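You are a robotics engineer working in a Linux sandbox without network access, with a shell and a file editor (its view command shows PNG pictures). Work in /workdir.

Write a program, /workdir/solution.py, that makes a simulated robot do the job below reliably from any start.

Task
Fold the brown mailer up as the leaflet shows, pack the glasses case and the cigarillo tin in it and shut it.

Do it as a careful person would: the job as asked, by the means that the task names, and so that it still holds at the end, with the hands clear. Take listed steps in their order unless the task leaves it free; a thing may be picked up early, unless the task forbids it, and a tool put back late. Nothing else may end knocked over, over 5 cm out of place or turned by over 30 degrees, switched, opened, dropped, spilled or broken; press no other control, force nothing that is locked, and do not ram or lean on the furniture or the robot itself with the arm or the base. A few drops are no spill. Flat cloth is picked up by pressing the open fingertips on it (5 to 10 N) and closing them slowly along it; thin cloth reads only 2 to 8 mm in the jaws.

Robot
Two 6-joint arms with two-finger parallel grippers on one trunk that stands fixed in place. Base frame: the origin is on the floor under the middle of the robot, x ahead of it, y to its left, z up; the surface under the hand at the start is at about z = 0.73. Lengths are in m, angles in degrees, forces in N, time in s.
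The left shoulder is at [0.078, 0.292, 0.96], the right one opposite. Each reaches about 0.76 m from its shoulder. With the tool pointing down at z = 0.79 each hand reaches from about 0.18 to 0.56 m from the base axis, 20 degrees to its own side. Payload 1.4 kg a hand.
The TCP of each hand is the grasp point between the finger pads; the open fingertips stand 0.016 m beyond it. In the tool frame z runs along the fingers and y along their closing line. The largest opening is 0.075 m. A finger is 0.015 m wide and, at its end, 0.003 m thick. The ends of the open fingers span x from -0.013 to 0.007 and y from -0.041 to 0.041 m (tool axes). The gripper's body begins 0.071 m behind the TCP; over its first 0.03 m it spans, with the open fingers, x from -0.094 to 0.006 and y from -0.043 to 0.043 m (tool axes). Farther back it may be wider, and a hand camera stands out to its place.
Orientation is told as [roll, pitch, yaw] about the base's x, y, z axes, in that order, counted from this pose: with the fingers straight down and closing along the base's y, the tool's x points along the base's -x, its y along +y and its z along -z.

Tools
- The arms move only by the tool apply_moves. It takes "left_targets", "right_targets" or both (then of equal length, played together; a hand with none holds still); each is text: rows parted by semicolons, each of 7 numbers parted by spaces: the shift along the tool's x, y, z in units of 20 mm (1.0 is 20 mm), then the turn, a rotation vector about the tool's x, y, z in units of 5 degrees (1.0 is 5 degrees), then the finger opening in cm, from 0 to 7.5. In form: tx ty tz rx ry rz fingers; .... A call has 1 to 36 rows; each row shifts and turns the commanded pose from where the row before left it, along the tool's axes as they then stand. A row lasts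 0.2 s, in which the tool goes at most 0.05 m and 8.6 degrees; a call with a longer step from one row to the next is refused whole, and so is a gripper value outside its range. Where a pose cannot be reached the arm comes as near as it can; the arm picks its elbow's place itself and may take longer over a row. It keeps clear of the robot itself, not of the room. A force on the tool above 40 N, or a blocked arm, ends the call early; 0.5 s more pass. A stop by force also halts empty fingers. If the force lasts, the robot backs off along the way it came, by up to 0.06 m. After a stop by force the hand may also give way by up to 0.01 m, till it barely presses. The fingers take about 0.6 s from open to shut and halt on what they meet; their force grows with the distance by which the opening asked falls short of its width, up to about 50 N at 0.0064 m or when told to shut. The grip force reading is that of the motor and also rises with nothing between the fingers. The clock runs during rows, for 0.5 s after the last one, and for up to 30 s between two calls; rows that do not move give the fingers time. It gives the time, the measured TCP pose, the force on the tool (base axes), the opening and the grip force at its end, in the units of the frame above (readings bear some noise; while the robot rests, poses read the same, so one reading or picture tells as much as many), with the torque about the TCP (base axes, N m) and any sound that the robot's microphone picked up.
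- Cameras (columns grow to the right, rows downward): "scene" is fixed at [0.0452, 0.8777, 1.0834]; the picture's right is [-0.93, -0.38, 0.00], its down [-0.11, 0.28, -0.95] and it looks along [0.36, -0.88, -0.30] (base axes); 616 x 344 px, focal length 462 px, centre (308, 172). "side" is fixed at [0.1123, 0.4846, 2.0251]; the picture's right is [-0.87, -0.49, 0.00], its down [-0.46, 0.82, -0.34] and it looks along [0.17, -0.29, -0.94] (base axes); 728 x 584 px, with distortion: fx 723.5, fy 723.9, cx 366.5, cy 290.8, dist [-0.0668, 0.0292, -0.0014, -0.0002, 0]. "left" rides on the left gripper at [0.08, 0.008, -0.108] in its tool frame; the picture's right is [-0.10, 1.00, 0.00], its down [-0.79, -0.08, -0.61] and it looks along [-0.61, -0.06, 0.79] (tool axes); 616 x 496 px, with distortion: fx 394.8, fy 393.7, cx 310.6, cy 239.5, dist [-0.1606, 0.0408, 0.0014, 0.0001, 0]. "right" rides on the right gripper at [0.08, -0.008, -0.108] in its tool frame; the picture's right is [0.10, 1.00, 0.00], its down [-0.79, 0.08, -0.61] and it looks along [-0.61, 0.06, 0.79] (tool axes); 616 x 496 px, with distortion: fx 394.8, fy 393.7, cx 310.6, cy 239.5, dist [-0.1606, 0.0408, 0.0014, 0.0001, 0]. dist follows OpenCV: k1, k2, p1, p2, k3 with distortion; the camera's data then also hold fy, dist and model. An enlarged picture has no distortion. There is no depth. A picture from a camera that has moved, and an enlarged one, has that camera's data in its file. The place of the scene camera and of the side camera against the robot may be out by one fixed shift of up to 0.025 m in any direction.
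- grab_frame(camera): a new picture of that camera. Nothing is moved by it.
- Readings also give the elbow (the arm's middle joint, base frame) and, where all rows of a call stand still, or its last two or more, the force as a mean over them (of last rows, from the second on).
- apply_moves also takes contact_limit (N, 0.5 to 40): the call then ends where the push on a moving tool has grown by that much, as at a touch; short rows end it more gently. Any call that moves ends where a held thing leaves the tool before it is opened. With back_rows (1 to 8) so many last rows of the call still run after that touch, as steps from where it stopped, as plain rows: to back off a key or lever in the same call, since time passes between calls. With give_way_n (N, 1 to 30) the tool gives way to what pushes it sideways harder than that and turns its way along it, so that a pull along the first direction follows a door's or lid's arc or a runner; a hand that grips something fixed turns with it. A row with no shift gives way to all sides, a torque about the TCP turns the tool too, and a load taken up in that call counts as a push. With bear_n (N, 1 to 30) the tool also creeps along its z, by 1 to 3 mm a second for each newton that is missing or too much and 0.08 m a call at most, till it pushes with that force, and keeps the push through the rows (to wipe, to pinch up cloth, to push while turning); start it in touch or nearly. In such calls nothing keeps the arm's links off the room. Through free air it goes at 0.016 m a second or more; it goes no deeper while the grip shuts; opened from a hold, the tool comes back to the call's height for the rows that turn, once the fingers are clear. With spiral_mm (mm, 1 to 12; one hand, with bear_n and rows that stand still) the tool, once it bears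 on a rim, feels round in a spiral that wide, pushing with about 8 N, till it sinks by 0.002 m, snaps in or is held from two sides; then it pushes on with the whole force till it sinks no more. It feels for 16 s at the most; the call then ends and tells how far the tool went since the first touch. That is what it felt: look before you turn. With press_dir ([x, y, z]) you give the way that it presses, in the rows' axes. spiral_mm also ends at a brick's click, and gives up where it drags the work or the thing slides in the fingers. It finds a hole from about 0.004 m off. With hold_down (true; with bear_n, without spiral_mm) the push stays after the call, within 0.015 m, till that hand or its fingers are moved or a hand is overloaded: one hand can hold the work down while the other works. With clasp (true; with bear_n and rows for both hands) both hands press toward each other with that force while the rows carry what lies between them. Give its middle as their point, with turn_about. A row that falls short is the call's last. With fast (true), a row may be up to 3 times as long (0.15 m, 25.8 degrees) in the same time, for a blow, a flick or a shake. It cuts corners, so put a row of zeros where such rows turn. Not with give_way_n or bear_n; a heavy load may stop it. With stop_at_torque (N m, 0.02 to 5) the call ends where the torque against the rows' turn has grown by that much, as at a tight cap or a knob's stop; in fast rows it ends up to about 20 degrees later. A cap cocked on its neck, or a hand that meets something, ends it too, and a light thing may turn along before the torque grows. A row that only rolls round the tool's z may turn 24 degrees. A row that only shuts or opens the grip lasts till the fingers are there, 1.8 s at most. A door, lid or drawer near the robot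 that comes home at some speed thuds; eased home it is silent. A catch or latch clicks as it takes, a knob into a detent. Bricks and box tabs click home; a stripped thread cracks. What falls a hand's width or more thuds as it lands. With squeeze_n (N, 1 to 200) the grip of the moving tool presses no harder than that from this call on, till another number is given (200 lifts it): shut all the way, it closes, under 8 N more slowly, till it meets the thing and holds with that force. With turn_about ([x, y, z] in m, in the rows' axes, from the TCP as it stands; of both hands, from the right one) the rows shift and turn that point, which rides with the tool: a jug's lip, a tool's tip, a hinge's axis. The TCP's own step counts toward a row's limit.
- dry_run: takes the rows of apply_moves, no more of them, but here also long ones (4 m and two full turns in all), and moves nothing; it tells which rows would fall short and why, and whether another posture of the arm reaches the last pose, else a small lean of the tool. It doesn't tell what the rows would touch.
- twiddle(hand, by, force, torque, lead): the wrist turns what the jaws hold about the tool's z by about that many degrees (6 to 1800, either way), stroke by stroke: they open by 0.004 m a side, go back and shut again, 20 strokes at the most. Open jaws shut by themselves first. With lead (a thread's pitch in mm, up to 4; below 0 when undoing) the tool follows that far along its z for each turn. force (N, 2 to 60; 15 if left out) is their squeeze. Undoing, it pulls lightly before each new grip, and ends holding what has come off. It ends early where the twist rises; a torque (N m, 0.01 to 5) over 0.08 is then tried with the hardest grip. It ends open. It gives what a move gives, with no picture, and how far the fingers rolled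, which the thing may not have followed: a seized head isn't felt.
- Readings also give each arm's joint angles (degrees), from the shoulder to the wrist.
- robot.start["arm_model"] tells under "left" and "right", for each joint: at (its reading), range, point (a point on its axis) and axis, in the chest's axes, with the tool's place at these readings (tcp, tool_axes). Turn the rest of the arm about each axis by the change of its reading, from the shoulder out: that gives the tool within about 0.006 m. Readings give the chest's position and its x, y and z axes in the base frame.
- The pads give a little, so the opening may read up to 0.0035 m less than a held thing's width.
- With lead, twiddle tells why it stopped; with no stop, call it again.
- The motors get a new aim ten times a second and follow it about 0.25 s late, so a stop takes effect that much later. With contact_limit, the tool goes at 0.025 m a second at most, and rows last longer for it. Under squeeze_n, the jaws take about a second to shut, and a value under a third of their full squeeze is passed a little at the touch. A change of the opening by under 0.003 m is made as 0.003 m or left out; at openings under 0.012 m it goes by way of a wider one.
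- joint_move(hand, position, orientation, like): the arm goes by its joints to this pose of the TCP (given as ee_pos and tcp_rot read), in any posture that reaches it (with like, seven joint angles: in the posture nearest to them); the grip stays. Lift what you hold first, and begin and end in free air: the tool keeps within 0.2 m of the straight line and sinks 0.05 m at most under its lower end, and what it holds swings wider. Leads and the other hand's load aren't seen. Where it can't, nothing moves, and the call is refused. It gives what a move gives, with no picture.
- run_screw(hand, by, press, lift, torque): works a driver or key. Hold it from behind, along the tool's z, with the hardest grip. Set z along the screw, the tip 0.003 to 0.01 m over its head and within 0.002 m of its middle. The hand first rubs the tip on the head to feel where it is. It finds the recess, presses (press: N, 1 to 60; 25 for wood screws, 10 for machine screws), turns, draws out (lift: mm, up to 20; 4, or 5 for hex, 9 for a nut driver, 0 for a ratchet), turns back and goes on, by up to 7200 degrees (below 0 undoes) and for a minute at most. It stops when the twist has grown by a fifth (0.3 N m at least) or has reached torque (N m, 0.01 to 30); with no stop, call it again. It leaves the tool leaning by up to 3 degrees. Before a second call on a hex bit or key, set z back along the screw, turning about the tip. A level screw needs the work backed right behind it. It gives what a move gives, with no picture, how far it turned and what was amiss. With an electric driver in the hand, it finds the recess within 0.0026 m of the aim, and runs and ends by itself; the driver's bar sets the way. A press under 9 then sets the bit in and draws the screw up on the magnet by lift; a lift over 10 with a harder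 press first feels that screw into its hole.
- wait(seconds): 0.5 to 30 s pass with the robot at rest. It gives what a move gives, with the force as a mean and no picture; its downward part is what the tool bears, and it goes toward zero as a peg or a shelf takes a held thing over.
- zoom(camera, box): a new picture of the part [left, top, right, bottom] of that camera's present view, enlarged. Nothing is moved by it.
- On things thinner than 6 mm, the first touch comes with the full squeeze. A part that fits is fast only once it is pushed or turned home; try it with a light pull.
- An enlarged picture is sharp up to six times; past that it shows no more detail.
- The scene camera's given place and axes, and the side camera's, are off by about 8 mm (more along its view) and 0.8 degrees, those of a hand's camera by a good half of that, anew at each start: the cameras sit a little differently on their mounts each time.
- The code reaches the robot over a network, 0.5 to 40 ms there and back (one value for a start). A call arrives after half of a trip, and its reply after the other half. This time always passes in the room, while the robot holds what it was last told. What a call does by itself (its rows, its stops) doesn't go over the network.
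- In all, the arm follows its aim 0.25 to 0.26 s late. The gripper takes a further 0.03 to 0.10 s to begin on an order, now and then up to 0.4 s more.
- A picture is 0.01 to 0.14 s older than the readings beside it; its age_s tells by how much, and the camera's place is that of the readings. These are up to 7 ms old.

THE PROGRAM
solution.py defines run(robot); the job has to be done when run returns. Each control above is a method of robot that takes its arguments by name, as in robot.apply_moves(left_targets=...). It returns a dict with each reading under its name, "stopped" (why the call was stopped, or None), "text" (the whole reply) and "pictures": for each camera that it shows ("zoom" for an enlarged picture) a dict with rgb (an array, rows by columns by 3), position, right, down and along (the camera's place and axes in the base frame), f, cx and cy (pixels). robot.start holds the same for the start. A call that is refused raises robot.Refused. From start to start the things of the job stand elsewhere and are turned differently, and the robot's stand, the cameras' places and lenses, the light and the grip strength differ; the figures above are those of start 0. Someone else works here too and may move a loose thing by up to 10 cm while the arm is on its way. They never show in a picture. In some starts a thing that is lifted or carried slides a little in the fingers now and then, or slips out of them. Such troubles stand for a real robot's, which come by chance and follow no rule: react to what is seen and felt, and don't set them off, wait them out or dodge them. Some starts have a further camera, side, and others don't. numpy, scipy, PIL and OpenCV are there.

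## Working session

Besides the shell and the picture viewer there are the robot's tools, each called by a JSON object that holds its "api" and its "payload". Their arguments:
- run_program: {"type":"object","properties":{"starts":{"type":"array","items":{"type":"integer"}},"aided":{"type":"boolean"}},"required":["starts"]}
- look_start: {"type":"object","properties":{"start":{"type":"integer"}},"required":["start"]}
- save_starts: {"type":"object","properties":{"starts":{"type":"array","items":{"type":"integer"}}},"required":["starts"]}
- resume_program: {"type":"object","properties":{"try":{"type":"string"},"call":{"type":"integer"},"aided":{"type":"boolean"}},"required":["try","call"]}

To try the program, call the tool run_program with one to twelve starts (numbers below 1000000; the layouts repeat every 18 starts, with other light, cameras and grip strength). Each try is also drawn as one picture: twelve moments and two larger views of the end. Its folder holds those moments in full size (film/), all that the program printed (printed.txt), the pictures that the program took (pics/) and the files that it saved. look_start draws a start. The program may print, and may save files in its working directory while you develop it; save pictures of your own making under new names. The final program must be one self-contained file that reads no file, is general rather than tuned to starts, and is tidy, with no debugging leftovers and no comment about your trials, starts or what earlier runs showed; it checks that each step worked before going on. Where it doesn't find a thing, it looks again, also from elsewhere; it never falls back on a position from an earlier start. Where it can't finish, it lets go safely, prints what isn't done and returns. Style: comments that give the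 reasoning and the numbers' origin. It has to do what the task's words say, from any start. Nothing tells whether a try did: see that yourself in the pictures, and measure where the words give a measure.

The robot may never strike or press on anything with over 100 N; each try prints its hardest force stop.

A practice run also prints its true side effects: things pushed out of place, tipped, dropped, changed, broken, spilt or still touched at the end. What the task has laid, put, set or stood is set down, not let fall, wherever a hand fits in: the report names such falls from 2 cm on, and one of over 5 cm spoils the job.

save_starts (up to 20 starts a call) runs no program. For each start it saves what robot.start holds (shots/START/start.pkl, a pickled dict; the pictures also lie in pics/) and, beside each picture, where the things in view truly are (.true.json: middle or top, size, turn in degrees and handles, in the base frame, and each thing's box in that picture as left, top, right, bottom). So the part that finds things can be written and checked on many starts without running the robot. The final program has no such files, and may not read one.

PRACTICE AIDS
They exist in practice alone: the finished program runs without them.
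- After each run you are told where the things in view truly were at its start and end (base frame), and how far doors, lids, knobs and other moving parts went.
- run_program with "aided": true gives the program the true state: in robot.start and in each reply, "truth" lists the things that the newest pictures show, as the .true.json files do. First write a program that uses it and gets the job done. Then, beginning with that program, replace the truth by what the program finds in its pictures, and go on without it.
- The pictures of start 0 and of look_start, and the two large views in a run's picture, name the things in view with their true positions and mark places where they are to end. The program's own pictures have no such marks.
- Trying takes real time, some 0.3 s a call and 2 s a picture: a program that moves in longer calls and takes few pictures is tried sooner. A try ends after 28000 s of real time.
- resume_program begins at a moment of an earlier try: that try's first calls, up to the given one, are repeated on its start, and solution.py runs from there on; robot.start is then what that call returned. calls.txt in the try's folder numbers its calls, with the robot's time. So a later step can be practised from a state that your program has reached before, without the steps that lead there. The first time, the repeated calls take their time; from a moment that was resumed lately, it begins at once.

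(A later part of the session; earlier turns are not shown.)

{"api": "run_program", "payload": {"starts": [42,44,45,39,41,47,43,46,49,51,52,53], "aided": true}}

```text
start 42: the program ran to its end; ended at 782 s after 515 calls; force stops 0; side effects: none; picture: runs/061_start42/film.png
truly, at the start (base frame, m): brown mailer middle [0.341, 0.135, 0.731], turned -54.0 degrees; glasses case middle [0.458, -0.284, 0.748], turned 150.0 degrees; brown mailer inside top [0.344, 0.137, 0.733], turned -54.0 degrees; cigarillo tin middle [0.413, -0.36, 0.747], turned 150.0 degrees; brown mailer front wall middle [0.266, 0.081, 0.731], turned to 0.0 degrees (shut 90.0, open 0.0); brown mailer left front ear middle [0.196, 0.18, 0.731], turned to -0.0 degrees (shut 90.0, open 0.0); brown mailer left outer wall middle [0.264, 0.242, 0.731], turned to -0.0 degrees (shut 90.0, open 0.0); brown mailer right front ear middle [0.337, -0.017, 0.731], turned to -0.0 degrees (shut 90.0, open 0.0); brown mailer left wall top middle [0.242, 0.273, 0.731], turned to 0.0 degrees (shut 90.0, open 0.0); brown mailer back wall middle [0.417, 0.189, 0.731], turned to -0.0 degrees (shut 90.0, open 0.0); brown mailer right outer wall middle [0.418, 0.027, 0.731], turned to -0.0 degrees (shut 90.0, open 0.0); brown mailer left inner wall middle [0.22, 0.303, 0.731], turned to 0.0 degrees (shut 90.0, open 0.0); brown mailer left back ear middle [0.345, 0.287, 0.731], turned to 0.0 degrees (shut 90.0, open 0.0); brown mailer right wall top middle [0.44, -0.003, 0.731], turned to 0.0 degrees (shut 90.0, open 0.0); brown mailer right back ear middle [0.486, 0.09, 0.731], turned to 0.0 degrees (shut 90.0, open 0.0); grey parts board middle [0.436, -0.321, 0.734], turned 150.0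 degrees
truly, at the end (base frame, m): brown mailer middle [0.382, 0.168, 0.731], turned -87.0 degrees; glasses case middle [0.378, 0.175, 0.743], turned -87.0 degrees; brown mailer inside top [0.386, 0.168, 0.733], turned -87.0 degrees; cigarillo tin middle [0.375, 0.172, 0.763], turned -87.0 degrees; brown mailer left wall top middle [0.378, 0.263, 0.8], turned to 89.9 degrees (shut 90.0, open 0.0); brown mailer left front ear middle [0.345, 0.261, 0.764], turned to 89.5 degrees (shut 90.0, open 0.0); brown mailer left outer wall middle [0.377, 0.267, 0.766], turned to 89.6 degrees (shut 90.0, open 0.0); brown mailer left inner wall middle [0.378, 0.259, 0.766], turned to 89.5 degrees (shut 90.0, open 0.0); brown mailer left lid wing middle [0.38, 0.252, 0.772], turned to 97.5 degrees (shut 90.0, open 0.0); brown mailer left back ear middle [0.41, 0.265, 0.764], turned to 89.5 degrees (shut 90.0, open 0.0); grey parts board middle [0.436, -0.321, 0.734], turned 150.0 degrees; brown mailer lid middle [0.383, 0.168, 0.797], turned to 91.4 degrees (shut 90.0, open 0.0); brown mailer front wall middle [0.323, 0.165, 0.765], turned to 89.4 degrees (shut 90.0, open 0.0); brown mailer tuck flap middle [0.326, 0.165, 0.764], turned to 88.2 degrees (shut 90.0, open 0.0); brown mailer back wall middle [0.441, 0.171, 0.766], turned to 90.9 degrees (shut 90.0, open 0.0); brown mailer right wall top middle [0.387, 0.073, 0.8], turned to 89.6 degrees (shut 90.0, open 0.0)
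truly, parts that move: brown mailer front wall turns from 90 (shut) to 0 (open) degrees: 0 at the start, 0 to 150 on the way, 89.4 at the end; brown mailer left front ear turns from 90 (shut) to 0 (open) degrees: -0 at the start, -36.1 to 153.1 on the way, 89.5 at the end; brown mailer left outer wall turns from 90 (shut) to 0 (open) degrees: -0 at the start, -0 to 90.1 on the way, 89.6 at the end; brown mailer right front ear turns from 90 (shut) to 0 (open) degrees: -0 at the start, -40.2 to 153.6 on the way, 89.5 at the end; brown mailer left wall top turns from 90 (shut) to 0 (open) degrees: 0 at the start, 0 to 94.8 on the way, 89.9 at the end; brown mailer back wall turns from 90 (shut) to 0 (open) degrees: -0 at the start, -0.1 to 91.2 on the way, 90.9 at the end; brown mailer right outer wall turns from 90 (shut) to 0 (open) degrees: -0 at the start, -0 to 90.4 on the way, 89.6 at the end; brown mailer left inner wall turns from 90 (shut) to 0 (open) degrees: 0 at the start, 0 to 105.9 on the way, 89.5 at the end
175.1 #121 TROUBLE the panel did not come up
END 782 s

start 44: the program ran to its end; ended at 749 s after 473 calls; force stops 0; side effects: none; picture: runs/061_start44/film.png
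truly, at the start (base frame, m): brown mailer middle [0.428, 0.015, 0.731], turned -116.0 degrees; glasses case middle [0.537, -0.331, 0.748], turned 76.0 degrees; brown mailer inside top [0.431, 0.013, 0.733], turned -116.0 degrees; cigarillo tin middle [0.452, -0.31, 0.747], turned 76.0 degrees; brown mailer front wall middle [0.344, 0.055, 0.731], turned to 0.0 degrees (shut 90.0, open 0.0); brown mailer left front ear middle [0.399, 0.164, 0.731], turned to -0.0 degrees (shut 90.0, open 0.0); grey parts board middle [0.496, -0.321, 0.734], turned 76.0 degrees; brown mailer right front ear middle [0.292, -0.054, 0.731], turned to -0.0 degrees (shut 90.0, open 0.0); brown mailer right inner wall middle [0.337, -0.171, 0.731], turned to 0.0 degrees (shut 90.0, open 0.0); brown mailer left outer wall middle [0.486, 0.134, 0.731], turned to -0.0 degrees (shut 90.0, open 0.0); brown mailer right wall top middle [0.353, -0.138, 0.731], turned to 0.0 degrees (shut 90.0, open 0.0); brown mailer right outer wall middle [0.369, -0.104, 0.731], turned to -0.0 degrees (shut 90.0, open 0.0); brown mailer right back ear middle [0.457, -0.135, 0.731], turned to 0.0 degrees (shut 90.0, open 0.0); brown mailer left wall top middle [0.502, 0.167, 0.731], turned to 0.0 degrees (shut 90.0, open 0.0); brown mailer back wall middle [0.511, -0.026, 0.731], turned to -0.0 degrees (shut 90.0, open 0.0); brown mailer right lid wing middle [0.544, -0.167, 0.731], turned to 0.0 degrees (shut 90.0, open 0.0)
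truly, at the end (base frame, m): brown mailer middle [0.38, 0.172, 0.731], turned -86.0 degrees; glasses case middle [0.376, 0.178, 0.743], turned 93.0 degrees; brown mailer inside top [0.384, 0.172, 0.733], turned -86.0 degrees; cigarillo tin middle [0.373, 0.173, 0.763], turned 94.0 degrees; brown mailer left wall top middle [0.373, 0.267, 0.8], turned to 80.8 degrees (shut 90.0, open 0.0); brown mailer left front ear middle [0.341, 0.264, 0.764], turned to 89.5 degrees (shut 90.0, open 0.0); brown mailer left outer wall middle [0.373, 0.27, 0.766], turned to 89.7 degrees (shut 90.0, open 0.0); brown mailer left inner wall middle [0.374, 0.263, 0.767], turned to 98.5 degrees (shut 90.0, open 0.0); brown mailer left lid wing middle [0.375, 0.255, 0.772], turned to 97.8 degrees (shut 90.0, open 0.0); brown mailer left back ear middle [0.405, 0.269, 0.764], turned to 89.5 degrees (shut 90.0, open 0.0); brown mailer lid middle [0.38, 0.172, 0.797], turned to 91.3 degrees (shut 90.0, open 0.0); grey parts board middle [0.496, -0.321, 0.734], turned 76.0 degrees; brown mailer front wall middle [0.321, 0.168, 0.765], turned to 89.3 degrees (shut 90.0, open 0.0); brown mailer tuck flap middle [0.324, 0.168, 0.764], turned to 88.3 degrees (shut 90.0, open 0.0); brown mailer back wall middle [0.438, 0.175, 0.766], turned to 91.0 degrees (shut 90.0, open 0.0); brown mailer right wall top middle [0.386, 0.077, 0.8], turned to 87.6 degrees (shut 90.0, open 0.0)
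truly, parts that move: brown mailer front wall turns from 90 (shut) to 0 (open) degrees: 0 at the start, 0 to 145.2 on the way, 89.3 at the end; brown mailer left front ear turns from 90 (shut) to 0 (open) degrees: -0 at the start, -19 to 151.9 on the way, 89.5 at the end; brown mailer right front ear turns from 90 (shut) to 0 (open) degrees: -0 at the start, -24.1 to 153.4 on the way, 89.5 at the end; brown mailer right inner wall turns from 90 (shut) to 0 (open) degrees: 0 at the start, -0.8 to 107.4 on the way, 91.8 at the end; brown mailer left outer wall turns from 90 (shut) to 0 (open) degrees: -0 at the start, -0 to 90 on the way, 89.7 at the end; brown mailer right wall top turns from 90 (shut) to 0 (open) degrees: 0 at the start, 0 to 94.3 on the way, 87.6 at the end; brown mailer right outer wall turns from 90 (shut) to 0 (open) degrees: -0 at the start, -0 to 90.4 on the way, 89.6 at the end; brown mailer right back ear turns from 90 (shut) to 0 (open) degrees: 0 at the start, 0 to 155.3 on the way, 89.5 at the end
END 748 s

start 45: the program ran to its end; ended at 827 s after 536 calls; force stops 1, the hardest at 40 N; side effects: none; picture: runs/061_start45/film.png
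truly, at the start (base frame, m): brown mailer middle [0.404, 0.283, 0.731], turned -102.0 degrees; glasses case middle [0.397, -0.123, 0.748], turned -107.0 degrees; brown mailer inside top [0.408, 0.282, 0.733], turned -102.0 degrees; cigarillo tin middle [0.481, -0.149, 0.747], turned -107.0 degrees; brown mailer right front ear middle [0.289, 0.184, 0.731], turned to -0.0 degrees (shut 90.0, open 0.0); brown mailer right outer wall middle [0.376, 0.153, 0.731], turned to -0.0 degrees (shut 90.0, open 0.0); brown mailer right wall top middle [0.368, 0.117, 0.731], turned to 0.0 degrees (shut 90.0, open 0.0); brown mailer front wall middle [0.313, 0.302, 0.731], turned to 0.0 degrees (shut 90.0, open 0.0); brown mailer right inner wall middle [0.36, 0.081, 0.731], turned to 0.0 degrees (shut 90.0, open 0.0); brown mailer right back ear middle [0.468, 0.145, 0.731], turned to 0.0 degrees (shut 90.0, open 0.0); brown mailer back wall middle [0.495, 0.263, 0.731], turned to -0.0 degrees (shut 90.0, open 0.0); brown mailer left front ear middle [0.34, 0.421, 0.731], turned to -0.0 degrees (shut 90.0, open 0.0); grey parts board middle [0.438, -0.135, 0.734], turned -107.0 degrees; brown mailer left outer wall middle [0.432, 0.412, 0.731], turned to -0.0 degrees (shut 90.0, open 0.0); brown mailer right lid wing middle [0.561, 0.134, 0.731], turned to 0.0 degrees (shut 90.0, open 0.0); brown mailer left wall top middle [0.44, 0.449, 0.731], turned to 0.0 degrees (shut 90.0, open 0.0)
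truly, at the end (base frame, m): brown mailer middle [0.381, 0.163, 0.731], turned -87.0 degrees; glasses case middle [0.377, 0.162, 0.743], turned -86.0 degrees; cigarillo tin middle [0.378, 0.164, 0.763], turned -87.0 degrees; brown mailer left wall top middle [0.376, 0.258, 0.8], turned to 85.2 degrees (shut 90.0, open 0.0); brown mailer left front ear middle [0.343, 0.256, 0.764], turned to 89.5 degrees (shut 90.0, open 0.0); brown mailer left outer wall middle [0.376, 0.262, 0.766], turned to 89.6 degrees (shut 90.0, open 0.0); brown mailer left inner wall middle [0.376, 0.254, 0.767], turned to 94.1 degrees (shut 90.0, open 0.0); brown mailer left lid wing middle [0.378, 0.247, 0.772], turned to 97.7 degrees (shut 90.0, open 0.0); brown mailer left back ear middle [0.408, 0.26, 0.764], turned to 89.5 degrees (shut 90.0, open 0.0); grey parts board middle [0.439, -0.135, 0.734], turned -107.0 degrees; brown mailer lid middle [0.381, 0.163, 0.797], turned to 91.3 degrees (shut 90.0, open 0.0); brown mailer front wall middle [0.322, 0.16, 0.765], turned to 89.4 degrees (shut 90.0, open 0.0); brown mailer tuck flap middle [0.325, 0.16, 0.764], turned to 88.3 degrees (shut 90.0, open 0.0); brown mailer back wall middle [0.439, 0.166, 0.766], turned to 90.9 degrees (shut 90.0, open 0.0); brown mailer right wall top middle [0.386, 0.068, 0.799], turned to 94.0 degrees (shut 90.0, open 0.0); brown mailer right front ear middle [0.353, 0.066, 0.764], turned to 89.5 degrees (shut 90.0, open 0.0)
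truly, parts that move: brown mailer right front ear turns from 90 (shut) to 0 (open) degrees: -0 at the start, -27.2 to 151.7 on the way, 89.5 at the end; brown mailer right outer wall turns from 90 (shut) to 0 (open) degrees: -0 at the start, -0 to 90.4 on the way, 89.6 at the end; brown mailer right wall top turns from 90 (shut) to 0 (open) degrees: 0 at the start, 0 to 100.5 on the way, 94 at the end; brown mailer front wall turns from 90 (shut) to 0 (open) degrees: 0 at the start, 0 to 146.2 on the way, 89.4 at the end; brown mailer right inner wall turns from 90 (shut) to 0 (open) degrees: 0 at the start, 0 to 109.9 on the way, 85.4 at the end; brown mailer right back ear turns from 90 (shut) to 0 (open) degrees: 0 at the start, 0 to 168.9 on the way, 89.5 at the end; brown mailer back wall turns from 90 (shut) to 0 (open) degrees: -0 at the start, -0.3 to 90.9 on the way, 90.9 at the end; brown mailer left front ear turns from 90 (shut) to 0 (open) degrees: -0 at the start, -21.3 to 153.2 on the way, 89.5 at the end
133.1 #93 TROUBLE stopped in row 2 (right hand): the force on the tool passed its limit at 40 N (the reading
198.6 #136 TROUBLE the panel did not come up
END 827 s

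start 39: the program ran to its end; ended at 795 s after 509 calls; force stops 0; side effects: none; picture: runs/061_start39/film.png
truly, at the start (base frame, m): brown mailer middle [0.435, 0.188, 0.731], turned -98.0 degrees; glasses case middle [0.507, -0.205, 0.748], turned 166.0 degrees; brown mailer inside top [0.439, 0.188, 0.733], turned -98.0 degrees; cigarillo tin middle [0.485, -0.29, 0.747], turned 166.0 degrees; brown mailer front wall middle [0.343, 0.202, 0.731], turned to 0.0 degrees (shut 90.0, open 0.0); brown mailer right front ear middle [0.326, 0.082, 0.731], turned to -0.0 degrees (shut 90.0, open 0.0); brown mailer right outer wall middle [0.415, 0.057, 0.731], turned to -0.0 degrees (shut 90.0, open 0.0); brown mailer right wall top middle [0.41, 0.02, 0.731], turned to 0.0 degrees (shut 90.0, open 0.0); brown mailer back wall middle [0.527, 0.175, 0.731], turned to -0.0 degrees (shut 90.0, open 0.0); brown mailer right inner wall middle [0.405, -0.016, 0.731], turned to 0.0 degrees (shut 90.0, open 0.0); brown mailer left front ear middle [0.362, 0.322, 0.731], turned to -0.0 degrees (shut 90.0, open 0.0); brown mailer right back ear middle [0.508, 0.055, 0.731], turned to 0.0 degrees (shut 90.0, open 0.0); brown mailer left outer wall middle [0.454, 0.319, 0.731], turned to -0.0 degrees (shut 90.0, open 0.0); brown mailer left wall top middle [0.46, 0.356, 0.731], turned to 0.0 degrees (shut 90.0, open 0.0); brown mailer left back ear middle [0.543, 0.295, 0.731], turned to 0.0 degrees (shut 90.0, open 0.0); brown mailer lid middle [0.617, 0.161, 0.731], turned to -0.0 degrees (shut 90.0, open 0.0)
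truly, at the end (base frame, m): brown mailer middle [0.388, 0.166, 0.731], turned -91.0 degrees; glasses case middle [0.383, 0.174, 0.743], turned -90.0 degrees; cigarillo tin middle [0.382, 0.166, 0.763], turned -91.0 degrees; brown mailer left wall top middle [0.391, 0.262, 0.8], turned to 81.4 degrees (shut 90.0, open 0.0); brown mailer left front ear middle [0.358, 0.262, 0.764], turned to 89.5 degrees (shut 90.0, open 0.0); brown mailer left outer wall middle [0.391, 0.265, 0.766], turned to 89.7 degrees (shut 90.0, open 0.0); brown mailer left inner wall middle [0.391, 0.258, 0.767], turned to 98.0 degrees (shut 90.0, open 0.0); brown mailer left lid wing middle [0.392, 0.25, 0.772], turned to 97.8 degrees (shut 90.0, open 0.0); brown mailer left back ear middle [0.423, 0.261, 0.764], turned to 89.5 degrees (shut 90.0, open 0.0); grey parts board middle [0.496, -0.246, 0.734], turned 166.0 degrees; brown mailer lid middle [0.389, 0.166, 0.797], turned to 91.4 degrees (shut 90.0, open 0.0); brown mailer front wall middle [0.329, 0.168, 0.765], turned to 89.4 degrees (shut 90.0, open 0.0); brown mailer tuck flap middle [0.332, 0.168, 0.764], turned to 88.2 degrees (shut 90.0, open 0.0); brown mailer back wall middle [0.447, 0.165, 0.766], turned to 90.8 degrees (shut 90.0, open 0.0); brown mailer right wall top middle [0.386, 0.071, 0.8], turned to 89.8 degrees (shut 90.0, open 0.0); brown mailer right front ear middle [0.353, 0.072, 0.764], turned to 89.5 degrees (shut 90.0, open 0.0)
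truly, parts that move: brown mailer front wall turns from 90 (shut) to 0 (open) degrees: 0 at the start, 0 to 147.3 on the way, 89.4 at the end; brown mailer right front ear turns from 90 (shut) to 0 (open) degrees: -0 at the start, -28.7 to 153.7 on the way, 89.5 at the end; brown mailer right outer wall turns from 90 (shut) to 0 (open) degrees: -0 at the start, -0 to 90.4 on the way, 89.6 at the end; brown mailer right wall top turns from 90 (shut) to 0 (open) degrees: 0 at the start, 0 to 100.2 on the way, 89.8 at the end; brown mailer back wall turns from 90 (shut) to 0 (open) degrees: -0 at the start, -0.6 to 90.8 on the way, 90.8 at the end; brown mailer right inner wall turns from 90 (shut) to 0 (open) degrees: 0 at the start, -0.7 to 109.9 on the way, 89.6 at the end; brown mailer left front ear turns from 90 (shut) to 0 (open) degrees: -0 at the start, -24.2 to 153.2 on the way, 89.5 at the end; brown mailer right back ear turns from 90 (shut) to 0 (open) degrees: 0 at the start, 0 to 156.7 on the way, 89.5 at the end
END 795 s

start 41: the program ran to its end; ended at 885 s after 584 calls; force stops 0; side effects: none; picture: runs/061_start41/film.png
truly, at the start (base frame, m): brown mailer middle [0.439, 0.089, 0.731], turned -53.0 degrees; glasses case middle [0.565, -0.232, 0.748], turned 145.0 degrees; brown mailer inside top [0.442, 0.091, 0.733], turned -53.0 degrees; cigarillo tin middle [0.514, -0.304, 0.747], turned 145.0 degrees; brown mailer front wall middle [0.365, 0.033, 0.731], turned to 0.0 degrees (shut 90.0, open 0.0); brown mailer left front ear middle [0.293, 0.131, 0.731], turned to -0.0 degrees (shut 90.0, open 0.0); brown mailer left outer wall middle [0.359, 0.195, 0.731], turned to -0.0 degrees (shut 90.0, open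 0.0); brown mailer left wall top middle [0.337, 0.224, 0.731], turned to -0.0 degrees (shut 90.0, open 0.0); brown mailer right front ear middle [0.439, -0.063, 0.731], turned to -0.0 degrees (shut 90.0, open 0.0); brown mailer left inner wall middle [0.315, 0.254, 0.731], turned to -0.0 degrees (shut 90.0, open 0.0); brown mailer back wall middle [0.514, 0.145, 0.731], turned to -0.0 degrees (shut 90.0, open 0.0); brown mailer left back ear middle [0.439, 0.241, 0.731], turned to 0.0 degrees (shut 90.0, open 0.0); brown mailer right outer wall middle [0.519, -0.017, 0.731], turned to -0.0 degrees (shut 90.0, open 0.0); brown mailer right wall top middle [0.541, -0.047, 0.731], turned to 0.0 degrees (shut 90.0, open 0.0); brown mailer right back ear middle [0.585, 0.047, 0.731], turned to 0.0 degrees (shut 90.0, open 0.0); brown mailer right inner wall middle [0.563, -0.077, 0.731], turned to 0.0 degrees (shut 90.0, open 0.0)
truly, at the end (base frame, m): brown mailer middle [0.384, 0.103, 0.731], turned -90.0 degrees; glasses case middle [0.388, 0.101, 0.743], turned -91.0 degrees; brown mailer inside top [0.388, 0.103, 0.733], turned -90.0 degrees; cigarillo tin middle [0.524, -0.266, 0.747], turned 144.0 degrees; brown mailer left lid wing middle [0.445, 0.215, 0.857], turned to 0.5 degrees (shut 90.0, open 0.0); brown mailer left wall top middle [0.384, 0.198, 0.8], turned to 89.0 degrees (shut 90.0, open 0.0); brown mailer right lid wing middle [0.446, -0.009, 0.857], turned to -1.3 degrees (shut 90.0, open 0.0); brown mailer left front ear middle [0.351, 0.198, 0.764], turned to 89.5 degrees (shut 90.0, open 0.0); brown mailer left outer wall middle [0.384, 0.202, 0.766], turned to 89.6 degrees (shut 90.0, open 0.0); brown mailer left inner wall middle [0.384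, 0.194, 0.766], turned to 90.4 degrees (shut 90.0, open 0.0); brown mailer right wall top middle [0.384, 0.008, 0.8], turned to 80.3 degrees (shut 90.0, open 0.0); brown mailer left back ear middle [0.417, 0.198, 0.765], turned to 89.5 degrees (shut 90.0, open 0.0); brown mailer right front ear middle [0.352, 0.008, 0.764], turned to 89.5 degrees (shut 90.0, open 0.0); brown mailer right outer wall middle [0.384, 0.005, 0.766], turned to 89.7 degrees (shut 90.0, open 0.0); grey parts board middle [0.54, -0.267, 0.734], turned 145.0 degrees; brown mailer right inner wall middle [0.384, 0.012, 0.767], turned to 99.0 degrees (shut 90.0, open 0.0)
truly, parts that move: brown mailer front wall turns from 90 (shut) to 0 (open) degrees: 0 at the start, 0 to 145.4 on the way, 90.5 at the end; brown mailer left front ear turns from 90 (shut) to 0 (open) degrees: -0 at the start, -18.5 to 152.2 on the way, 89.5 at the end; brown mailer left outer wall turns from 90 (shut) to 0 (open) degrees: -0 at the start, -0 to 90.3 on the way, 89.6 at the end; brown mailer left wall top turns from 90 (shut) to 0 (open) degrees: -0 at the start, -0.1 to 99.1 on the way, 89 at the end; brown mailer right front ear turns from 90 (shut) to 0 (open) degrees: -0 at the start, -24.5 to 151.2 on the way, 89.5 at the end; brown mailer left inner wall turns from 90 (shut) to 0 (open) degrees: -0 at the start, -0 to 103.5 on the way, 90.4 at the end; brown mailer back wall turns from 90 (shut) to 0 (open) degrees: -0 at the start, -0.4 to 89.6 on the way, 89.3 at the end; brown mailer left back ear turns from 90 (shut) to 0 (open) degrees: 0 at the start, 0 to 156 on the way, 89.5 at the end
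333.6 #216 TROUBLE the panel did not come up
569.8 #376 TROUBLE stopped in row 5 (right hand): the arm was blocked; the commanded pose is now the measured
684.7 #459 TROUBLE the cigarillo tin does not go into the box
735.5 #493 TROUBLE the cigarillo tin does not go into the box
809.7 #544 TROUBLE the cigarillo tin does not go into the box
Not done: pack the cigarillo tin (the cigarillo tin does not go into the box).
END 885 s

start 47: the program ran to its end; ended at 854 s after 559 calls; force stops 0; side effects: none; picture: runs/061_start47/film.png
truly, at the start (base frame, m): brown mailer middle [0.306, 0.027, 0.731], turned -104.0 degrees; glasses case middle [0.404, -0.417, 0.748], turned -29.0 degrees; brown mailer inside top [0.31, 0.026, 0.733], turned -104.0 degrees; cigarillo tin middle [0.446, -0.34, 0.747], turned -29.0 degrees; grey parts board middle [0.424, -0.38, 0.734], turned -29.0 degrees; brown mailer right inner wall middle [0.258, -0.174, 0.731], turned to 0.0 degrees (shut 90.0, open 0.0); brown mailer left inner wall middle [0.355, 0.228, 0.731], turned to 0.0 degrees (shut 90.0, open 0.0); brown mailer right back ear middle [0.367, -0.113, 0.731], turned to 0.0 degrees (shut 90.0, open 0.0); brown mailer right lid wing middle [0.459, -0.126, 0.731], turned to 0.0 degrees (shut 90.0, open 0.0); brown mailer right wall top middle [0.266, -0.138, 0.731], turned to 0.0 degrees (shut 90.0, open 0.0); brown mailer left wall top middle [0.347, 0.192, 0.731], turned to 0.0 degrees (shut 90.0, open 0.0); brown mailer right outer wall middle [0.275, -0.102, 0.731], turned to -0.0 degrees (shut 90.0, open 0.0); brown mailer left outer wall middle [0.338, 0.156, 0.731], turned to -0.0 degrees (shut 90.0, open 0.0); brown mailer left front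 ear middle [0.246, 0.166, 0.731], turned to -0.0 degrees (shut 90.0, open 0.0); yellow napkin middle [0.487, 0.692, 0.753], its own corners [[0.474, 0.702, 0.737], [0.523, 0.627, 0.735], [0.492, 0.656, 0.776], [0.5, 0.744, 0.735]], 15% lying open; brown mailer left back ear middle [0.424, 0.123, 0.731], turned to 0.0 degrees (shut 90.0, open 0.0)
truly, at the end (base frame, m): brown mailer middle [0.374, 0.17, 0.731], turned -89.0 degrees; glasses case middle [0.367, 0.171, 0.743], turned 92.0 degrees; brown mailer inside top [0.378, 0.17, 0.733], turned -89.0 degrees; cigarillo tin middle [0.366, 0.17, 0.763], turned 92.0 degrees; brown mailer left wall top middle [0.372, 0.265, 0.8], turned to 86.6 degrees (shut 90.0, open 0.0); brown mailer left front ear middle [0.339, 0.264, 0.764], turned to 89.5 degrees (shut 90.0, open 0.0); brown mailer left outer wall middle [0.372, 0.268, 0.766], turned to 89.6 degrees (shut 90.0, open 0.0); brown mailer left inner wall middle [0.372, 0.261, 0.766], turned to 92.8 degrees (shut 90.0, open 0.0); brown mailer left lid wing middle [0.373, 0.253, 0.772], turned to 97.8 degrees (shut 90.0, open 0.0); brown mailer left back ear middle [0.404, 0.266, 0.764], turned to 89.5 degrees (shut 90.0, open 0.0); grey parts board middle [0.424, -0.38, 0.734], turned -29.0 degrees; brown mailer lid middle [0.375, 0.17, 0.797], turned to 91.4 degrees (shut 90.0, open 0.0); brown mailer front wall middle [0.315, 0.168, 0.765], turned to 89.4 degrees (shut 90.0, open 0.0); brown mailer tuck flap middle [0.318, 0.168, 0.764], turned to 88.2 degrees (shut 90.0, open 0.0); brown mailer back wall middle [0.433, 0.171, 0.766], turned to 90.9 degrees (shut 90.0, open 0.0); brown mailer right wall top middle [0.376, 0.075, 0.8], turned to 80.1 degrees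 (shut 90.0, open 0.0)
truly, parts that move: brown mailer right inner wall turns from 90 (shut) to 0 (open) degrees: 0 at the start, 0 to 124.3 on the way, 99.2 at the end; brown mailer left inner wall turns from 90 (shut) to 0 (open) degrees: 0 at the start, 0 to 110.2 on the way, 92.8 at the end; brown mailer right back ear turns from 90 (shut) to 0 (open) degrees: 0 at the start, 0 to 153.1 on the way, 89.5 at the end; brown mailer right lid wing turns from 90 (shut) to 0 (open) degrees: 0 at the start, 0 to 172 on the way, 97.4 at the end; brown mailer right wall top turns from 90 (shut) to 0 (open) degrees: 0 at the start, 0 to 94.6 on the way, 80.1 at the end; brown mailer left wall top turns from 90 (shut) to 0 (open) degrees: 0 at the start, 0 to 96.7 on the way, 86.6 at the end; brown mailer right outer wall turns from 90 (shut) to 0 (open) degrees: -0 at the start, -0 to 90.6 on the way, 89.7 at the end; brown mailer left outer wall turns from 90 (shut) to 0 (open) degrees: -0 at the start, -0 to 90.1 on the way, 89.6 at the end
END 854 s

start 43: the program ran to its end; ended at 783 s after 501 calls; force stops 0; side effects: none; picture: runs/061_start43/film.png
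truly, at the start (base frame, m): brown mailer middle [0.35, 0.141, 0.731], turned -114.0 degrees; glasses case middle [0.42, -0.219, 0.748], turned -93.0 degrees; brown mailer inside top [0.354, 0.139, 0.733], turned -114.0 degrees; cigarillo tin middle [0.508, -0.224, 0.747], turned -93.0 degrees; brown mailer front wall middle [0.266, 0.179, 0.731], turned to 0.0 degrees (shut 90.0, open 0.0); brown mailer right outer wall middle [0.296, 0.02, 0.731], turned to -0.0 degrees (shut 90.0, open 0.0); brown mailer right front ear middle [0.217, 0.068, 0.731], turned to -0.0 degrees (shut 90.0, open 0.0); brown mailer back wall middle [0.435, 0.103, 0.731], turned to -0.0 degrees (shut 90.0, open 0.0); brown mailer right wall top middle [0.28, -0.014, 0.731], turned to 0.0 degrees (shut 90.0, open 0.0); brown mailer right back ear middle [0.384, -0.007, 0.731], turned to 0.0 degrees (shut 90.0, open 0.0); brown mailer right inner wall middle [0.265, -0.047, 0.731], turned to 0.0 degrees (shut 90.0, open 0.0); brown mailer left outer wall middle [0.405, 0.262, 0.731], turned to -0.0 degrees (shut 90.0, open 0.0); brown mailer left front ear middle [0.317, 0.289, 0.731], turned to -0.0 degrees (shut 90.0, open 0.0); brown mailer left back ear middle [0.484, 0.214, 0.731], turned to 0.0 degrees (shut 90.0, open 0.0); brown mailer lid middle [0.518, 0.065, 0.731], turned to -0.0 degrees (shut 90.0, open 0.0); brown mailer left wall top middle [0.42, 0.296, 0.731], turned to 0.0 degrees (shut 90.0, open 0.0)
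truly, at the end (base frame, m): brown mailer middle [0.381, 0.159, 0.731], turned -87.0 degrees; glasses case middle [0.38, 0.158, 0.743], turned -88.0 degrees; brown mailer inside top [0.385, 0.159, 0.733], turned -87.0 degrees; cigarillo tin middle [0.375, 0.157, 0.763], turned -87.0 degrees; brown mailer left wall top middle [0.376, 0.254, 0.8], turned to 86.8 degrees (shut 90.0, open 0.0); brown mailer left front ear middle [0.343, 0.252, 0.764], turned to 89.5 degrees (shut 90.0, open 0.0); brown mailer left outer wall middle [0.376, 0.257, 0.766], turned to 89.6 degrees (shut 90.0, open 0.0); brown mailer left inner wall middle [0.376, 0.25, 0.766], turned to 92.6 degrees (shut 90.0, open 0.0); brown mailer left lid wing middle [0.378, 0.242, 0.772], turned to 97.9 degrees (shut 90.0, open 0.0); brown mailer left back ear middle [0.408, 0.255, 0.764], turned to 89.5 degrees (shut 90.0, open 0.0); grey parts board middle [0.463, -0.221, 0.734], turned -93.0 degrees; brown mailer lid middle [0.381, 0.159, 0.797], turned to 91.4 degrees (shut 90.0, open 0.0); brown mailer front wall middle [0.321, 0.156, 0.765], turned to 89.4 degrees (shut 90.0, open 0.0); brown mailer tuck flap middle [0.324, 0.156, 0.764], turned to 88.2 degrees (shut 90.0, open 0.0); brown mailer back wall middle [0.439, 0.161, 0.766], turned to 90.8 degrees (shut 90.0, open 0.0); brown mailer right wall top middle [0.385, 0.063, 0.8], turned to 89.7 degrees (shut 90.0, open 0.0)
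truly, parts that move: brown mailer front wall turns from 90 (shut) to 0 (open) degrees: 0 at the start, 0 to 147.5 on the way, 89.4 at the end; brown mailer right outer wall turns from 90 (shut) to 0 (open) degrees: -0 at the start, -0 to 90.4 on the way, 89.6 at the end; brown mailer right front ear turns from 90 (shut) to 0 (open) degrees: -0 at the start, -29.4 to 153.5 on the way, 89.5 at the end; brown mailer back wall turns from 90 (shut) to 0 (open) degrees: -0 at the start, -2.1 to 91.8 on the way, 90.8 at the end; brown mailer right wall top turns from 90 (shut) to 0 (open) degrees: 0 at the start, 0 to 99.2 on the way, 89.7 at the end; brown mailer right back ear turns from 90 (shut) to 0 (open) degrees: 0 at the start, 0 to 157 on the way, 89.5 at the end; brown mailer right inner wall turns from 90 (shut) to 0 (open) degrees: 0 at the start, 0 to 101 on the way, 89.7 at the end; brown mailer left outer wall turns from 90 (shut) to 0 (open) degrees: -0 at the start, -0 to 90 on the way, 89.6 at the end
END 783 s

start 46: the program ran to its end; ended at 779 s after 511 calls; force stops 0; side effects: none; picture: runs/061_start46/film.png
truly, at the start (base frame, m): brown mailer middle [0.325, 0.233, 0.731], turned -101.0 degrees; glasses case middle [0.433, -0.188, 0.748], turned -106.0 degrees; brown mailer inside top [0.329, 0.232, 0.733], turned -101.0 degrees; cigarillo tin middle [0.518, -0.212, 0.747], turned -106.0 degrees; brown mailer back wall middle [0.416, 0.215, 0.731], turned to -0.0 degrees (shut 90.0, open 0.0); brown mailer front wall middle [0.234, 0.251, 0.731], turned to 0.0 degrees (shut 90.0, open 0.0); brown mailer right outer wall middle [0.299, 0.103, 0.731], turned to -0.0 degrees (shut 90.0, open 0.0); brown mailer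 right back ear middle [0.391, 0.096, 0.731], turned to 0.0 degrees (shut 90.0, open 0.0); brown mailer left outer wall middle [0.351, 0.363, 0.731], turned to -0.0 degrees (shut 90.0, open 0.0); brown mailer right front ear middle [0.211, 0.132, 0.731], turned to -0.0 degrees (shut 90.0, open 0.0); brown mailer left back ear middle [0.438, 0.334, 0.731], turned to 0.0 degrees (shut 90.0, open 0.0); brown mailer right wall top middle [0.292, 0.066, 0.731], turned to 0.0 degrees (shut 90.0, open 0.0); brown mailer left front ear middle [0.258, 0.37, 0.731], turned to -0.0 degrees (shut 90.0, open 0.0); brown mailer left wall top middle [0.358, 0.4, 0.731], turned to 0.0 degrees (shut 90.0, open 0.0); brown mailer lid middle [0.506, 0.197, 0.731], turned to -0.0 degrees (shut 90.0, open 0.0); brown mailer right inner wall middle [0.285, 0.03, 0.731], turned to 0.0 degrees (shut 90.0, open 0.0)
truly, at the end (base frame, m): brown mailer middle [0.375, 0.166, 0.731], turned -88.0 degrees; glasses case middle [0.377, 0.168, 0.743], turned -88.0 degrees; brown mailer inside top [0.379, 0.166, 0.733], turned -88.0 degrees; cigarillo tin middle [0.384, 0.166, 0.763], turned -88.0 degrees; brown mailer left wall top middle [0.371, 0.261, 0.8], turned to 83.7 degrees (shut 90.0, open 0.0); brown mailer left front ear middle [0.339, 0.259, 0.764], turned to 89.5 degrees (shut 90.0, open 0.0); brown mailer left outer wall middle [0.371, 0.264, 0.766], turned to 89.6 degrees (shut 90.0, open 0.0); brown mailer left inner wall middle [0.372, 0.257, 0.767], turned to 95.6 degrees (shut 90.0, open 0.0); brown mailer left lid wing middle [0.373, 0.249, 0.772], turned to 97.5 degrees (shut 90.0, open 0.0); brown mailer left back ear middle [0.404, 0.262, 0.764], turned to 89.5 degrees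 (shut 90.0, open 0.0); grey parts board middle [0.474, -0.2, 0.734], turned -106.0 degrees; brown mailer lid middle [0.376, 0.166, 0.797], turned to 91.4 degrees (shut 90.0, open 0.0); brown mailer front wall middle [0.316, 0.163, 0.765], turned to 89.4 degrees (shut 90.0, open 0.0); brown mailer tuck flap middle [0.319, 0.163, 0.764], turned to 88.2 degrees (shut 90.0, open 0.0); brown mailer back wall middle [0.434, 0.168, 0.766], turned to 90.8 degrees (shut 90.0, open 0.0); brown mailer right wall top middle [0.379, 0.071, 0.8], turned to 81.3 degrees (shut 90.0, open 0.0)
truly, parts that move: brown mailer back wall turns from 90 (shut) to 0 (open) degrees: -0 at the start, -1.6 to 91.4 on the way, 90.8 at the end; brown mailer front wall turns from 90 (shut) to 0 (open) degrees: 0 at the start, 0 to 146.2 on the way, 89.4 at the end; brown mailer right outer wall turns from 90 (shut) to 0 (open) degrees: -0 at the start, -0 to 90.4 on the way, 89.7 at the end; brown mailer right back ear turns from 90 (shut) to 0 (open) degrees: 0 at the start, 0 to 161.7 on the way, 89.5 at the end; brown mailer left outer wall turns from 90 (shut) to 0 (open) degrees: -0 at the start, -0 to 90.2 on the way, 89.6 at the end; brown mailer right front ear turns from 90 (shut) to 0 (open) degrees: -0 at the start, -27 to 153.4 on the way, 89.5 at the end; brown mailer left back ear turns from 90 (shut) to 0 (open) degrees: 0 at the start, 0 to 154.9 on the way, 89.5 at the end; brown mailer right wall top turns from 90 (shut) to 0 (open) degrees: 0 at the start, 0 to 96.2 on the way, 81.3 at the end
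END 779 s

start 49: the program ran to its end; ended at 774 s after 495 calls; force stops 0; side effects: none; picture: runs/061_start49/film.png
truly, at the start (base frame, m): brown mailer middle [0.368, 0.252, 0.731], turned -46.0 degrees; glasses case middle [0.464, -0.255, 0.748], turned 45.0 degrees; brown mailer inside top [0.37, 0.255, 0.733], turned -46.0 degrees; cigarillo tin middle [0.402, -0.193, 0.747], turned 45.0 degrees; brown mailer front wall middle [0.301, 0.187, 0.731], turned to 0.0 degrees (shut 90.0, open 0.0); brown mailer right front ear middle [0.387, 0.101, 0.731], turned to -0.0 degrees (shut 90.0, open 0.0); brown mailer left front ear middle [0.217, 0.275, 0.731], turned to -0.0 degrees (shut 90.0, open 0.0); brown mailer right outer wall middle [0.46, 0.157, 0.731], turned to -0.0 degrees (shut 90.0, open 0.0); brown mailer left outer wall middle [0.275, 0.347, 0.731], turned to -0.0 degrees (shut 90.0, open 0.0); brown mailer right wall top middle [0.486, 0.13, 0.731], turned to 0.0 degrees (shut 90.0, open 0.0); brown mailer back wall middle [0.434, 0.317, 0.731], turned to -0.0 degrees (shut 90.0, open 0.0); grey parts board middle [0.434, -0.225, 0.734], turned 45.0 degrees; brown mailer left wall top middle [0.249, 0.373, 0.731], turned to 0.0 degrees (shut 90.0, open 0.0); brown mailer right inner wall middle [0.512, 0.104, 0.731], turned to 0.0 degrees (shut 90.0, open 0.0); brown mailer right back ear middle [0.518, 0.229, 0.731], turned to 0.0 degrees (shut 90.0, open 0.0); brown mailer left inner wall middle [0.223, 0.4, 0.731], turned to 0.0 degrees (shut 90.0, open 0.0)
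truly, at the end (base frame, m): brown mailer middle [0.372, 0.169, 0.731], turned -89.0 degrees; glasses case middle [0.367, 0.172, 0.743], turned 91.0 degrees; cigarillo tin middle [0.364, 0.172, 0.763], turned 91.0 degrees; brown mailer left wall top middle [0.37, 0.264, 0.8], turned to 85.0 degrees (shut 90.0, open 0.0); brown mailer left front ear middle [0.337, 0.263, 0.764], turned to 89.5 degrees (shut 90.0, open 0.0); brown mailer left outer wall middle [0.37, 0.267, 0.766], turned to 89.6 degrees (shut 90.0, open 0.0); brown mailer left inner wall middle [0.37, 0.26, 0.767], turned to 94.4 degrees (shut 90.0, open 0.0); brown mailer left lid wing middle [0.372, 0.252, 0.772], turned to 97.7 degrees (shut 90.0, open 0.0); grey parts board middle [0.434, -0.225, 0.734], turned 45.0 degrees; brown mailer left back ear middle [0.402, 0.265, 0.764], turned to 89.5 degrees (shut 90.0, open 0.0); brown mailer lid middle [0.373, 0.169, 0.797], turned to 91.4 degrees (shut 90.0, open 0.0); brown mailer front wall middle [0.313, 0.168, 0.765], turned to 89.4 degrees (shut 90.0, open 0.0); brown mailer tuck flap middle [0.316, 0.168, 0.764], turned to 88.2 degrees (shut 90.0, open 0.0); brown mailer back wall middle [0.43, 0.17, 0.766], turned to 90.8 degrees (shut 90.0, open 0.0); brown mailer right wall top middle [0.374, 0.074, 0.8], turned to 88.7 degrees (shut 90.0, open 0.0); brown mailer right outer wall middle [0.374, 0.07, 0.766], turned to 89.6 degrees (shut 90.0, open 0.0)
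truly, parts that move: brown mailer front wall turns from 90 (shut) to 0 (open) degrees: 0 at the start, 0 to 147.7 on the way, 89.4 at the end; brown mailer right front ear turns from 90 (shut) to 0 (open) degrees: -0 at the start, -30.5 to 153 on the way, 89.5 at the end; brown mailer left front ear turns from 90 (shut) to 0 (open) degrees: -0 at the start, -25.1 to 152.7 on the way, 89.5 at the end; brown mailer right outer wall turns from 90 (shut) to 0 (open) degrees: -0 at the start, -0 to 90.3 on the way, 89.6 at the end; brown mailer left outer wall turns from 90 (shut) to 0 (open) degrees: -0 at the start, -0 to 90.4 on the way, 89.6 at the end; brown mailer right wall top turns from 90 (shut) to 0 (open) degrees: 0 at the start, 0 to 92.6 on the way, 88.7 at the end; brown mailer back wall turns from 90 (shut) to 0 (open) degrees: -0 at the start, -0.4 to 90.8 on the way, 90.8 at the end; brown mailer left wall top turns from 90 (shut) to 0 (open) degrees: 0 at the start, 0 to 99.5 on the way, 85 at the end
END 774 s

start 51: the program ran to its end; ended at 820 s after 539 calls; force stops 0; side effects: none; picture: runs/061_start51/film.png
truly, at the start (base frame, m): brown mailer middle [0.382, 0.171, 0.731], turned -53.0 degrees; glasses case middle [0.514, -0.192, 0.748], turned 47.0 degrees; brown mailer inside top [0.385, 0.174, 0.733], turned -53.0 degrees; cigarillo tin middle [0.449, -0.133, 0.747], turned 47.0 degrees; brown mailer front wall middle [0.308, 0.115, 0.731], turned to 0.0 degrees (shut 90.0, open 0.0); brown mailer left outer wall middle [0.301, 0.276, 0.731], turned to -0.0 degrees (shut 90.0, open 0.0); brown mailer left front ear middle [0.235, 0.212, 0.731], turned to -0.0 degrees (shut 90.0, open 0.0); brown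 mailer back wall middle [0.456, 0.228, 0.731], turned to -0.0 degrees (shut 90.0, open 0.0); brown mailer left wall top middle [0.278, 0.306, 0.731], turned to -0.0 degrees (shut 90.0, open 0.0); brown mailer left back ear middle [0.381, 0.323, 0.731], turned to 0.0 degrees (shut 90.0, open 0.0); brown mailer right outer wall middle [0.462, 0.066, 0.731], turned to -0.0 degrees (shut 90.0, open 0.0); brown mailer right front ear middle [0.383, 0.019, 0.731], turned to -0.0 degrees (shut 90.0, open 0.0); brown mailer left inner wall middle [0.256, 0.335, 0.731], turned to 0.0 degrees (shut 90.0, open 0.0); brown mailer right back ear middle [0.528, 0.13, 0.731], turned to 0.0 degrees (shut 90.0, open 0.0); brown mailer right wall top middle [0.485, 0.036, 0.731], turned to 0.0 degrees (shut 90.0, open 0.0); brown mailer lid middle [0.528, 0.283, 0.731], turned to -0.0 degrees (shut 90.0, open 0.0)
truly, at the end (base frame, m): brown mailer middle [0.376, 0.162, 0.731], turned -91.0 degrees; glasses case middle [0.37, 0.163, 0.743], turned 90.0 degrees; brown mailer inside top [0.38, 0.162, 0.733], turned -91.0 degrees; cigarillo tin middle [0.371, 0.167, 0.763], turned 89.0 degrees; brown mailer left wall top middle [0.377, 0.257, 0.8], turned to 80.3 degrees (shut 90.0, open 0.0); brown mailer left front ear middle [0.344, 0.257, 0.764], turned to 89.5 degrees (shut 90.0, open 0.0); brown mailer left outer wall middle [0.377, 0.26, 0.766], turned to 89.7 degrees (shut 90.0, open 0.0); brown mailer left inner wall middle [0.377, 0.253, 0.767], turned to 99.0 degrees (shut 90.0, open 0.0); brown mailer left back ear middle [0.409, 0.257, 0.764], turned to 89.5 degrees (shut 90.0, open 0.0); grey parts board middle [0.482, -0.163, 0.734], turned 47.0 degrees; brown mailer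 lid middle [0.376, 0.162, 0.797], turned to 91.4 degrees (shut 90.0, open 0.0); brown mailer front wall middle [0.316, 0.163, 0.765], turned to 89.4 degrees (shut 90.0, open 0.0); brown mailer tuck flap middle [0.319, 0.163, 0.764], turned to 88.2 degrees (shut 90.0, open 0.0); brown mailer back wall middle [0.434, 0.161, 0.766], turned to 90.8 degrees (shut 90.0, open 0.0); brown mailer right wall top middle [0.375, 0.067, 0.8], turned to 89.2 degrees (shut 90.0, open 0.0); brown mailer right front ear middle [0.342, 0.067, 0.764], turned to 89.5 degrees (shut 90.0, open 0.0)
truly, parts that move: brown mailer front wall turns from 90 (shut) to 0 (open) degrees: 0 at the start, 0 to 145.9 on the way, 89.4 at the end; brown mailer left outer wall turns from 90 (shut) to 0 (open) degrees: -0 at the start, -0 to 90 on the way, 89.7 at the end; brown mailer left front ear turns from 90 (shut) to 0 (open) degrees: -0 at the start, -20.2 to 152.7 on the way, 89.5 at the end; brown mailer back wall turns from 90 (shut) to 0 (open) degrees: -0 at the start, -0 to 90.8 on the way, 90.8 at the end; brown mailer left wall top turns from 90 (shut) to 0 (open) degrees: -0 at the start, -0 to 98.1 on the way, 80.3 at the end; brown mailer left back ear turns from 90 (shut) to 0 (open) degrees: 0 at the start, 0 to 152.1 on the way, 89.5 at the end; brown mailer right outer wall turns from 90 (shut) to 0 (open) degrees: -0 at the start, -0 to 90.4 on the way, 89.6 at the end; brown mailer right front ear turns from 90 (shut) to 0 (open) degrees: -0 at the start, -26.1 to 153.7 on the way, 89.5 at the end
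556.6 #372 TROUBLE stopped in row 5 (right hand): the arm was blocked; the commanded pose is now the measured
END 820 s

start 52: the program ran to its end; ended at 476 s after 321 calls; force stops 0; side effects: parcel is still touched; picture: runs/061_start52/film.png
truly, at the start (base frame, m): brown mailer middle [0.479, 0.155, 0.731], turned -79.0 degrees; glasses case middle [0.584, -0.177, 0.748], turned 116.0 degrees; brown mailer inside top [0.483, 0.156, 0.733], turned -79.0 degrees; cigarillo tin middle [0.505, -0.216, 0.747], turned 116.0 degrees; brown mailer left inner wall middle [0.439, 0.358, 0.731], turned to 0.0 degrees (shut 90.0, open 0.0); brown mailer left wall top middle [0.446, 0.322, 0.731], turned to 0.0 degrees (shut 90.0, open 0.0); brown mailer left front ear middle [0.366, 0.256, 0.731], turned to -0.0 degrees (shut 90.0, open 0.0); brown mailer left outer wall middle [0.453, 0.285, 0.731], turned to -0.0 degrees (shut 90.0, open 0.0); brown mailer left back ear middle [0.546, 0.292, 0.731], turned to 0.0 degrees (shut 90.0, open 0.0); brown mailer left lid wing middle [0.639, 0.301, 0.731], turned to 0.0 degrees (shut 90.0, open 0.0)
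truly, at the end (base frame, m): brown mailer middle [0.397, 0.162, 0.731], turned -90.0 degrees; glasses case middle [0.584, -0.177, 0.748], turned 116.0 degrees; brown mailer inside top [0.401, 0.162, 0.733], turned -90.0 degrees; cigarillo tin middle [0.505, -0.216, 0.747], turned 116.0 degrees; brown mailer left back ear middle [0.469, 0.257, 0.771], turned to 89.6 degrees (shut 90.0, open 0.0); brown mailer front wall middle [0.336, 0.162, 0.765], turned to 86.9 degrees (shut 90.0, open 0.0); brown mailer right front ear middle [0.363, 0.065, 0.766], turned to 85.7 degrees (shut 90.0, open 0.0); brown mailer left outer wall middle [0.397, 0.292, 0.745], turned to 23.3 degrees (shut 90.0, open 0.0); brown mailer left lid wing middle [0.562, 0.274, 0.799], turned to 0.1 degrees (shut 90.0, open 0.0); brown mailer left wall top middle [0.397, 0.324, 0.762], turned to 42.5 degrees (shut 90.0, open 0.0); brown mailer back wall middle [0.485, 0.162, 0.75], turned to 32.6 degrees (shut 90.0, open 0.0); brown mailer left front ear middle [0.362, 0.259, 0.766], turned to 85.4 degrees (shut 90.0, open 0.0); brown mailer left inner wall middle [0.397, 0.338, 0.795], turned to 1.3 degrees (shut 90.0, open 0.0); brown mailer right outer wall middle [0.397, 0.04, 0.756], turned to 46.6 degrees (shut 90.0, open 0.0); brown mailer right back ear middle [0.469, 0.066, 0.771], turned to 88.0 degrees (shut 90.0, open 0.0); brown mailer right wall top middle [0.397, 0.017, 0.784], turned to 54.1 degrees (shut 90.0, open 0.0)
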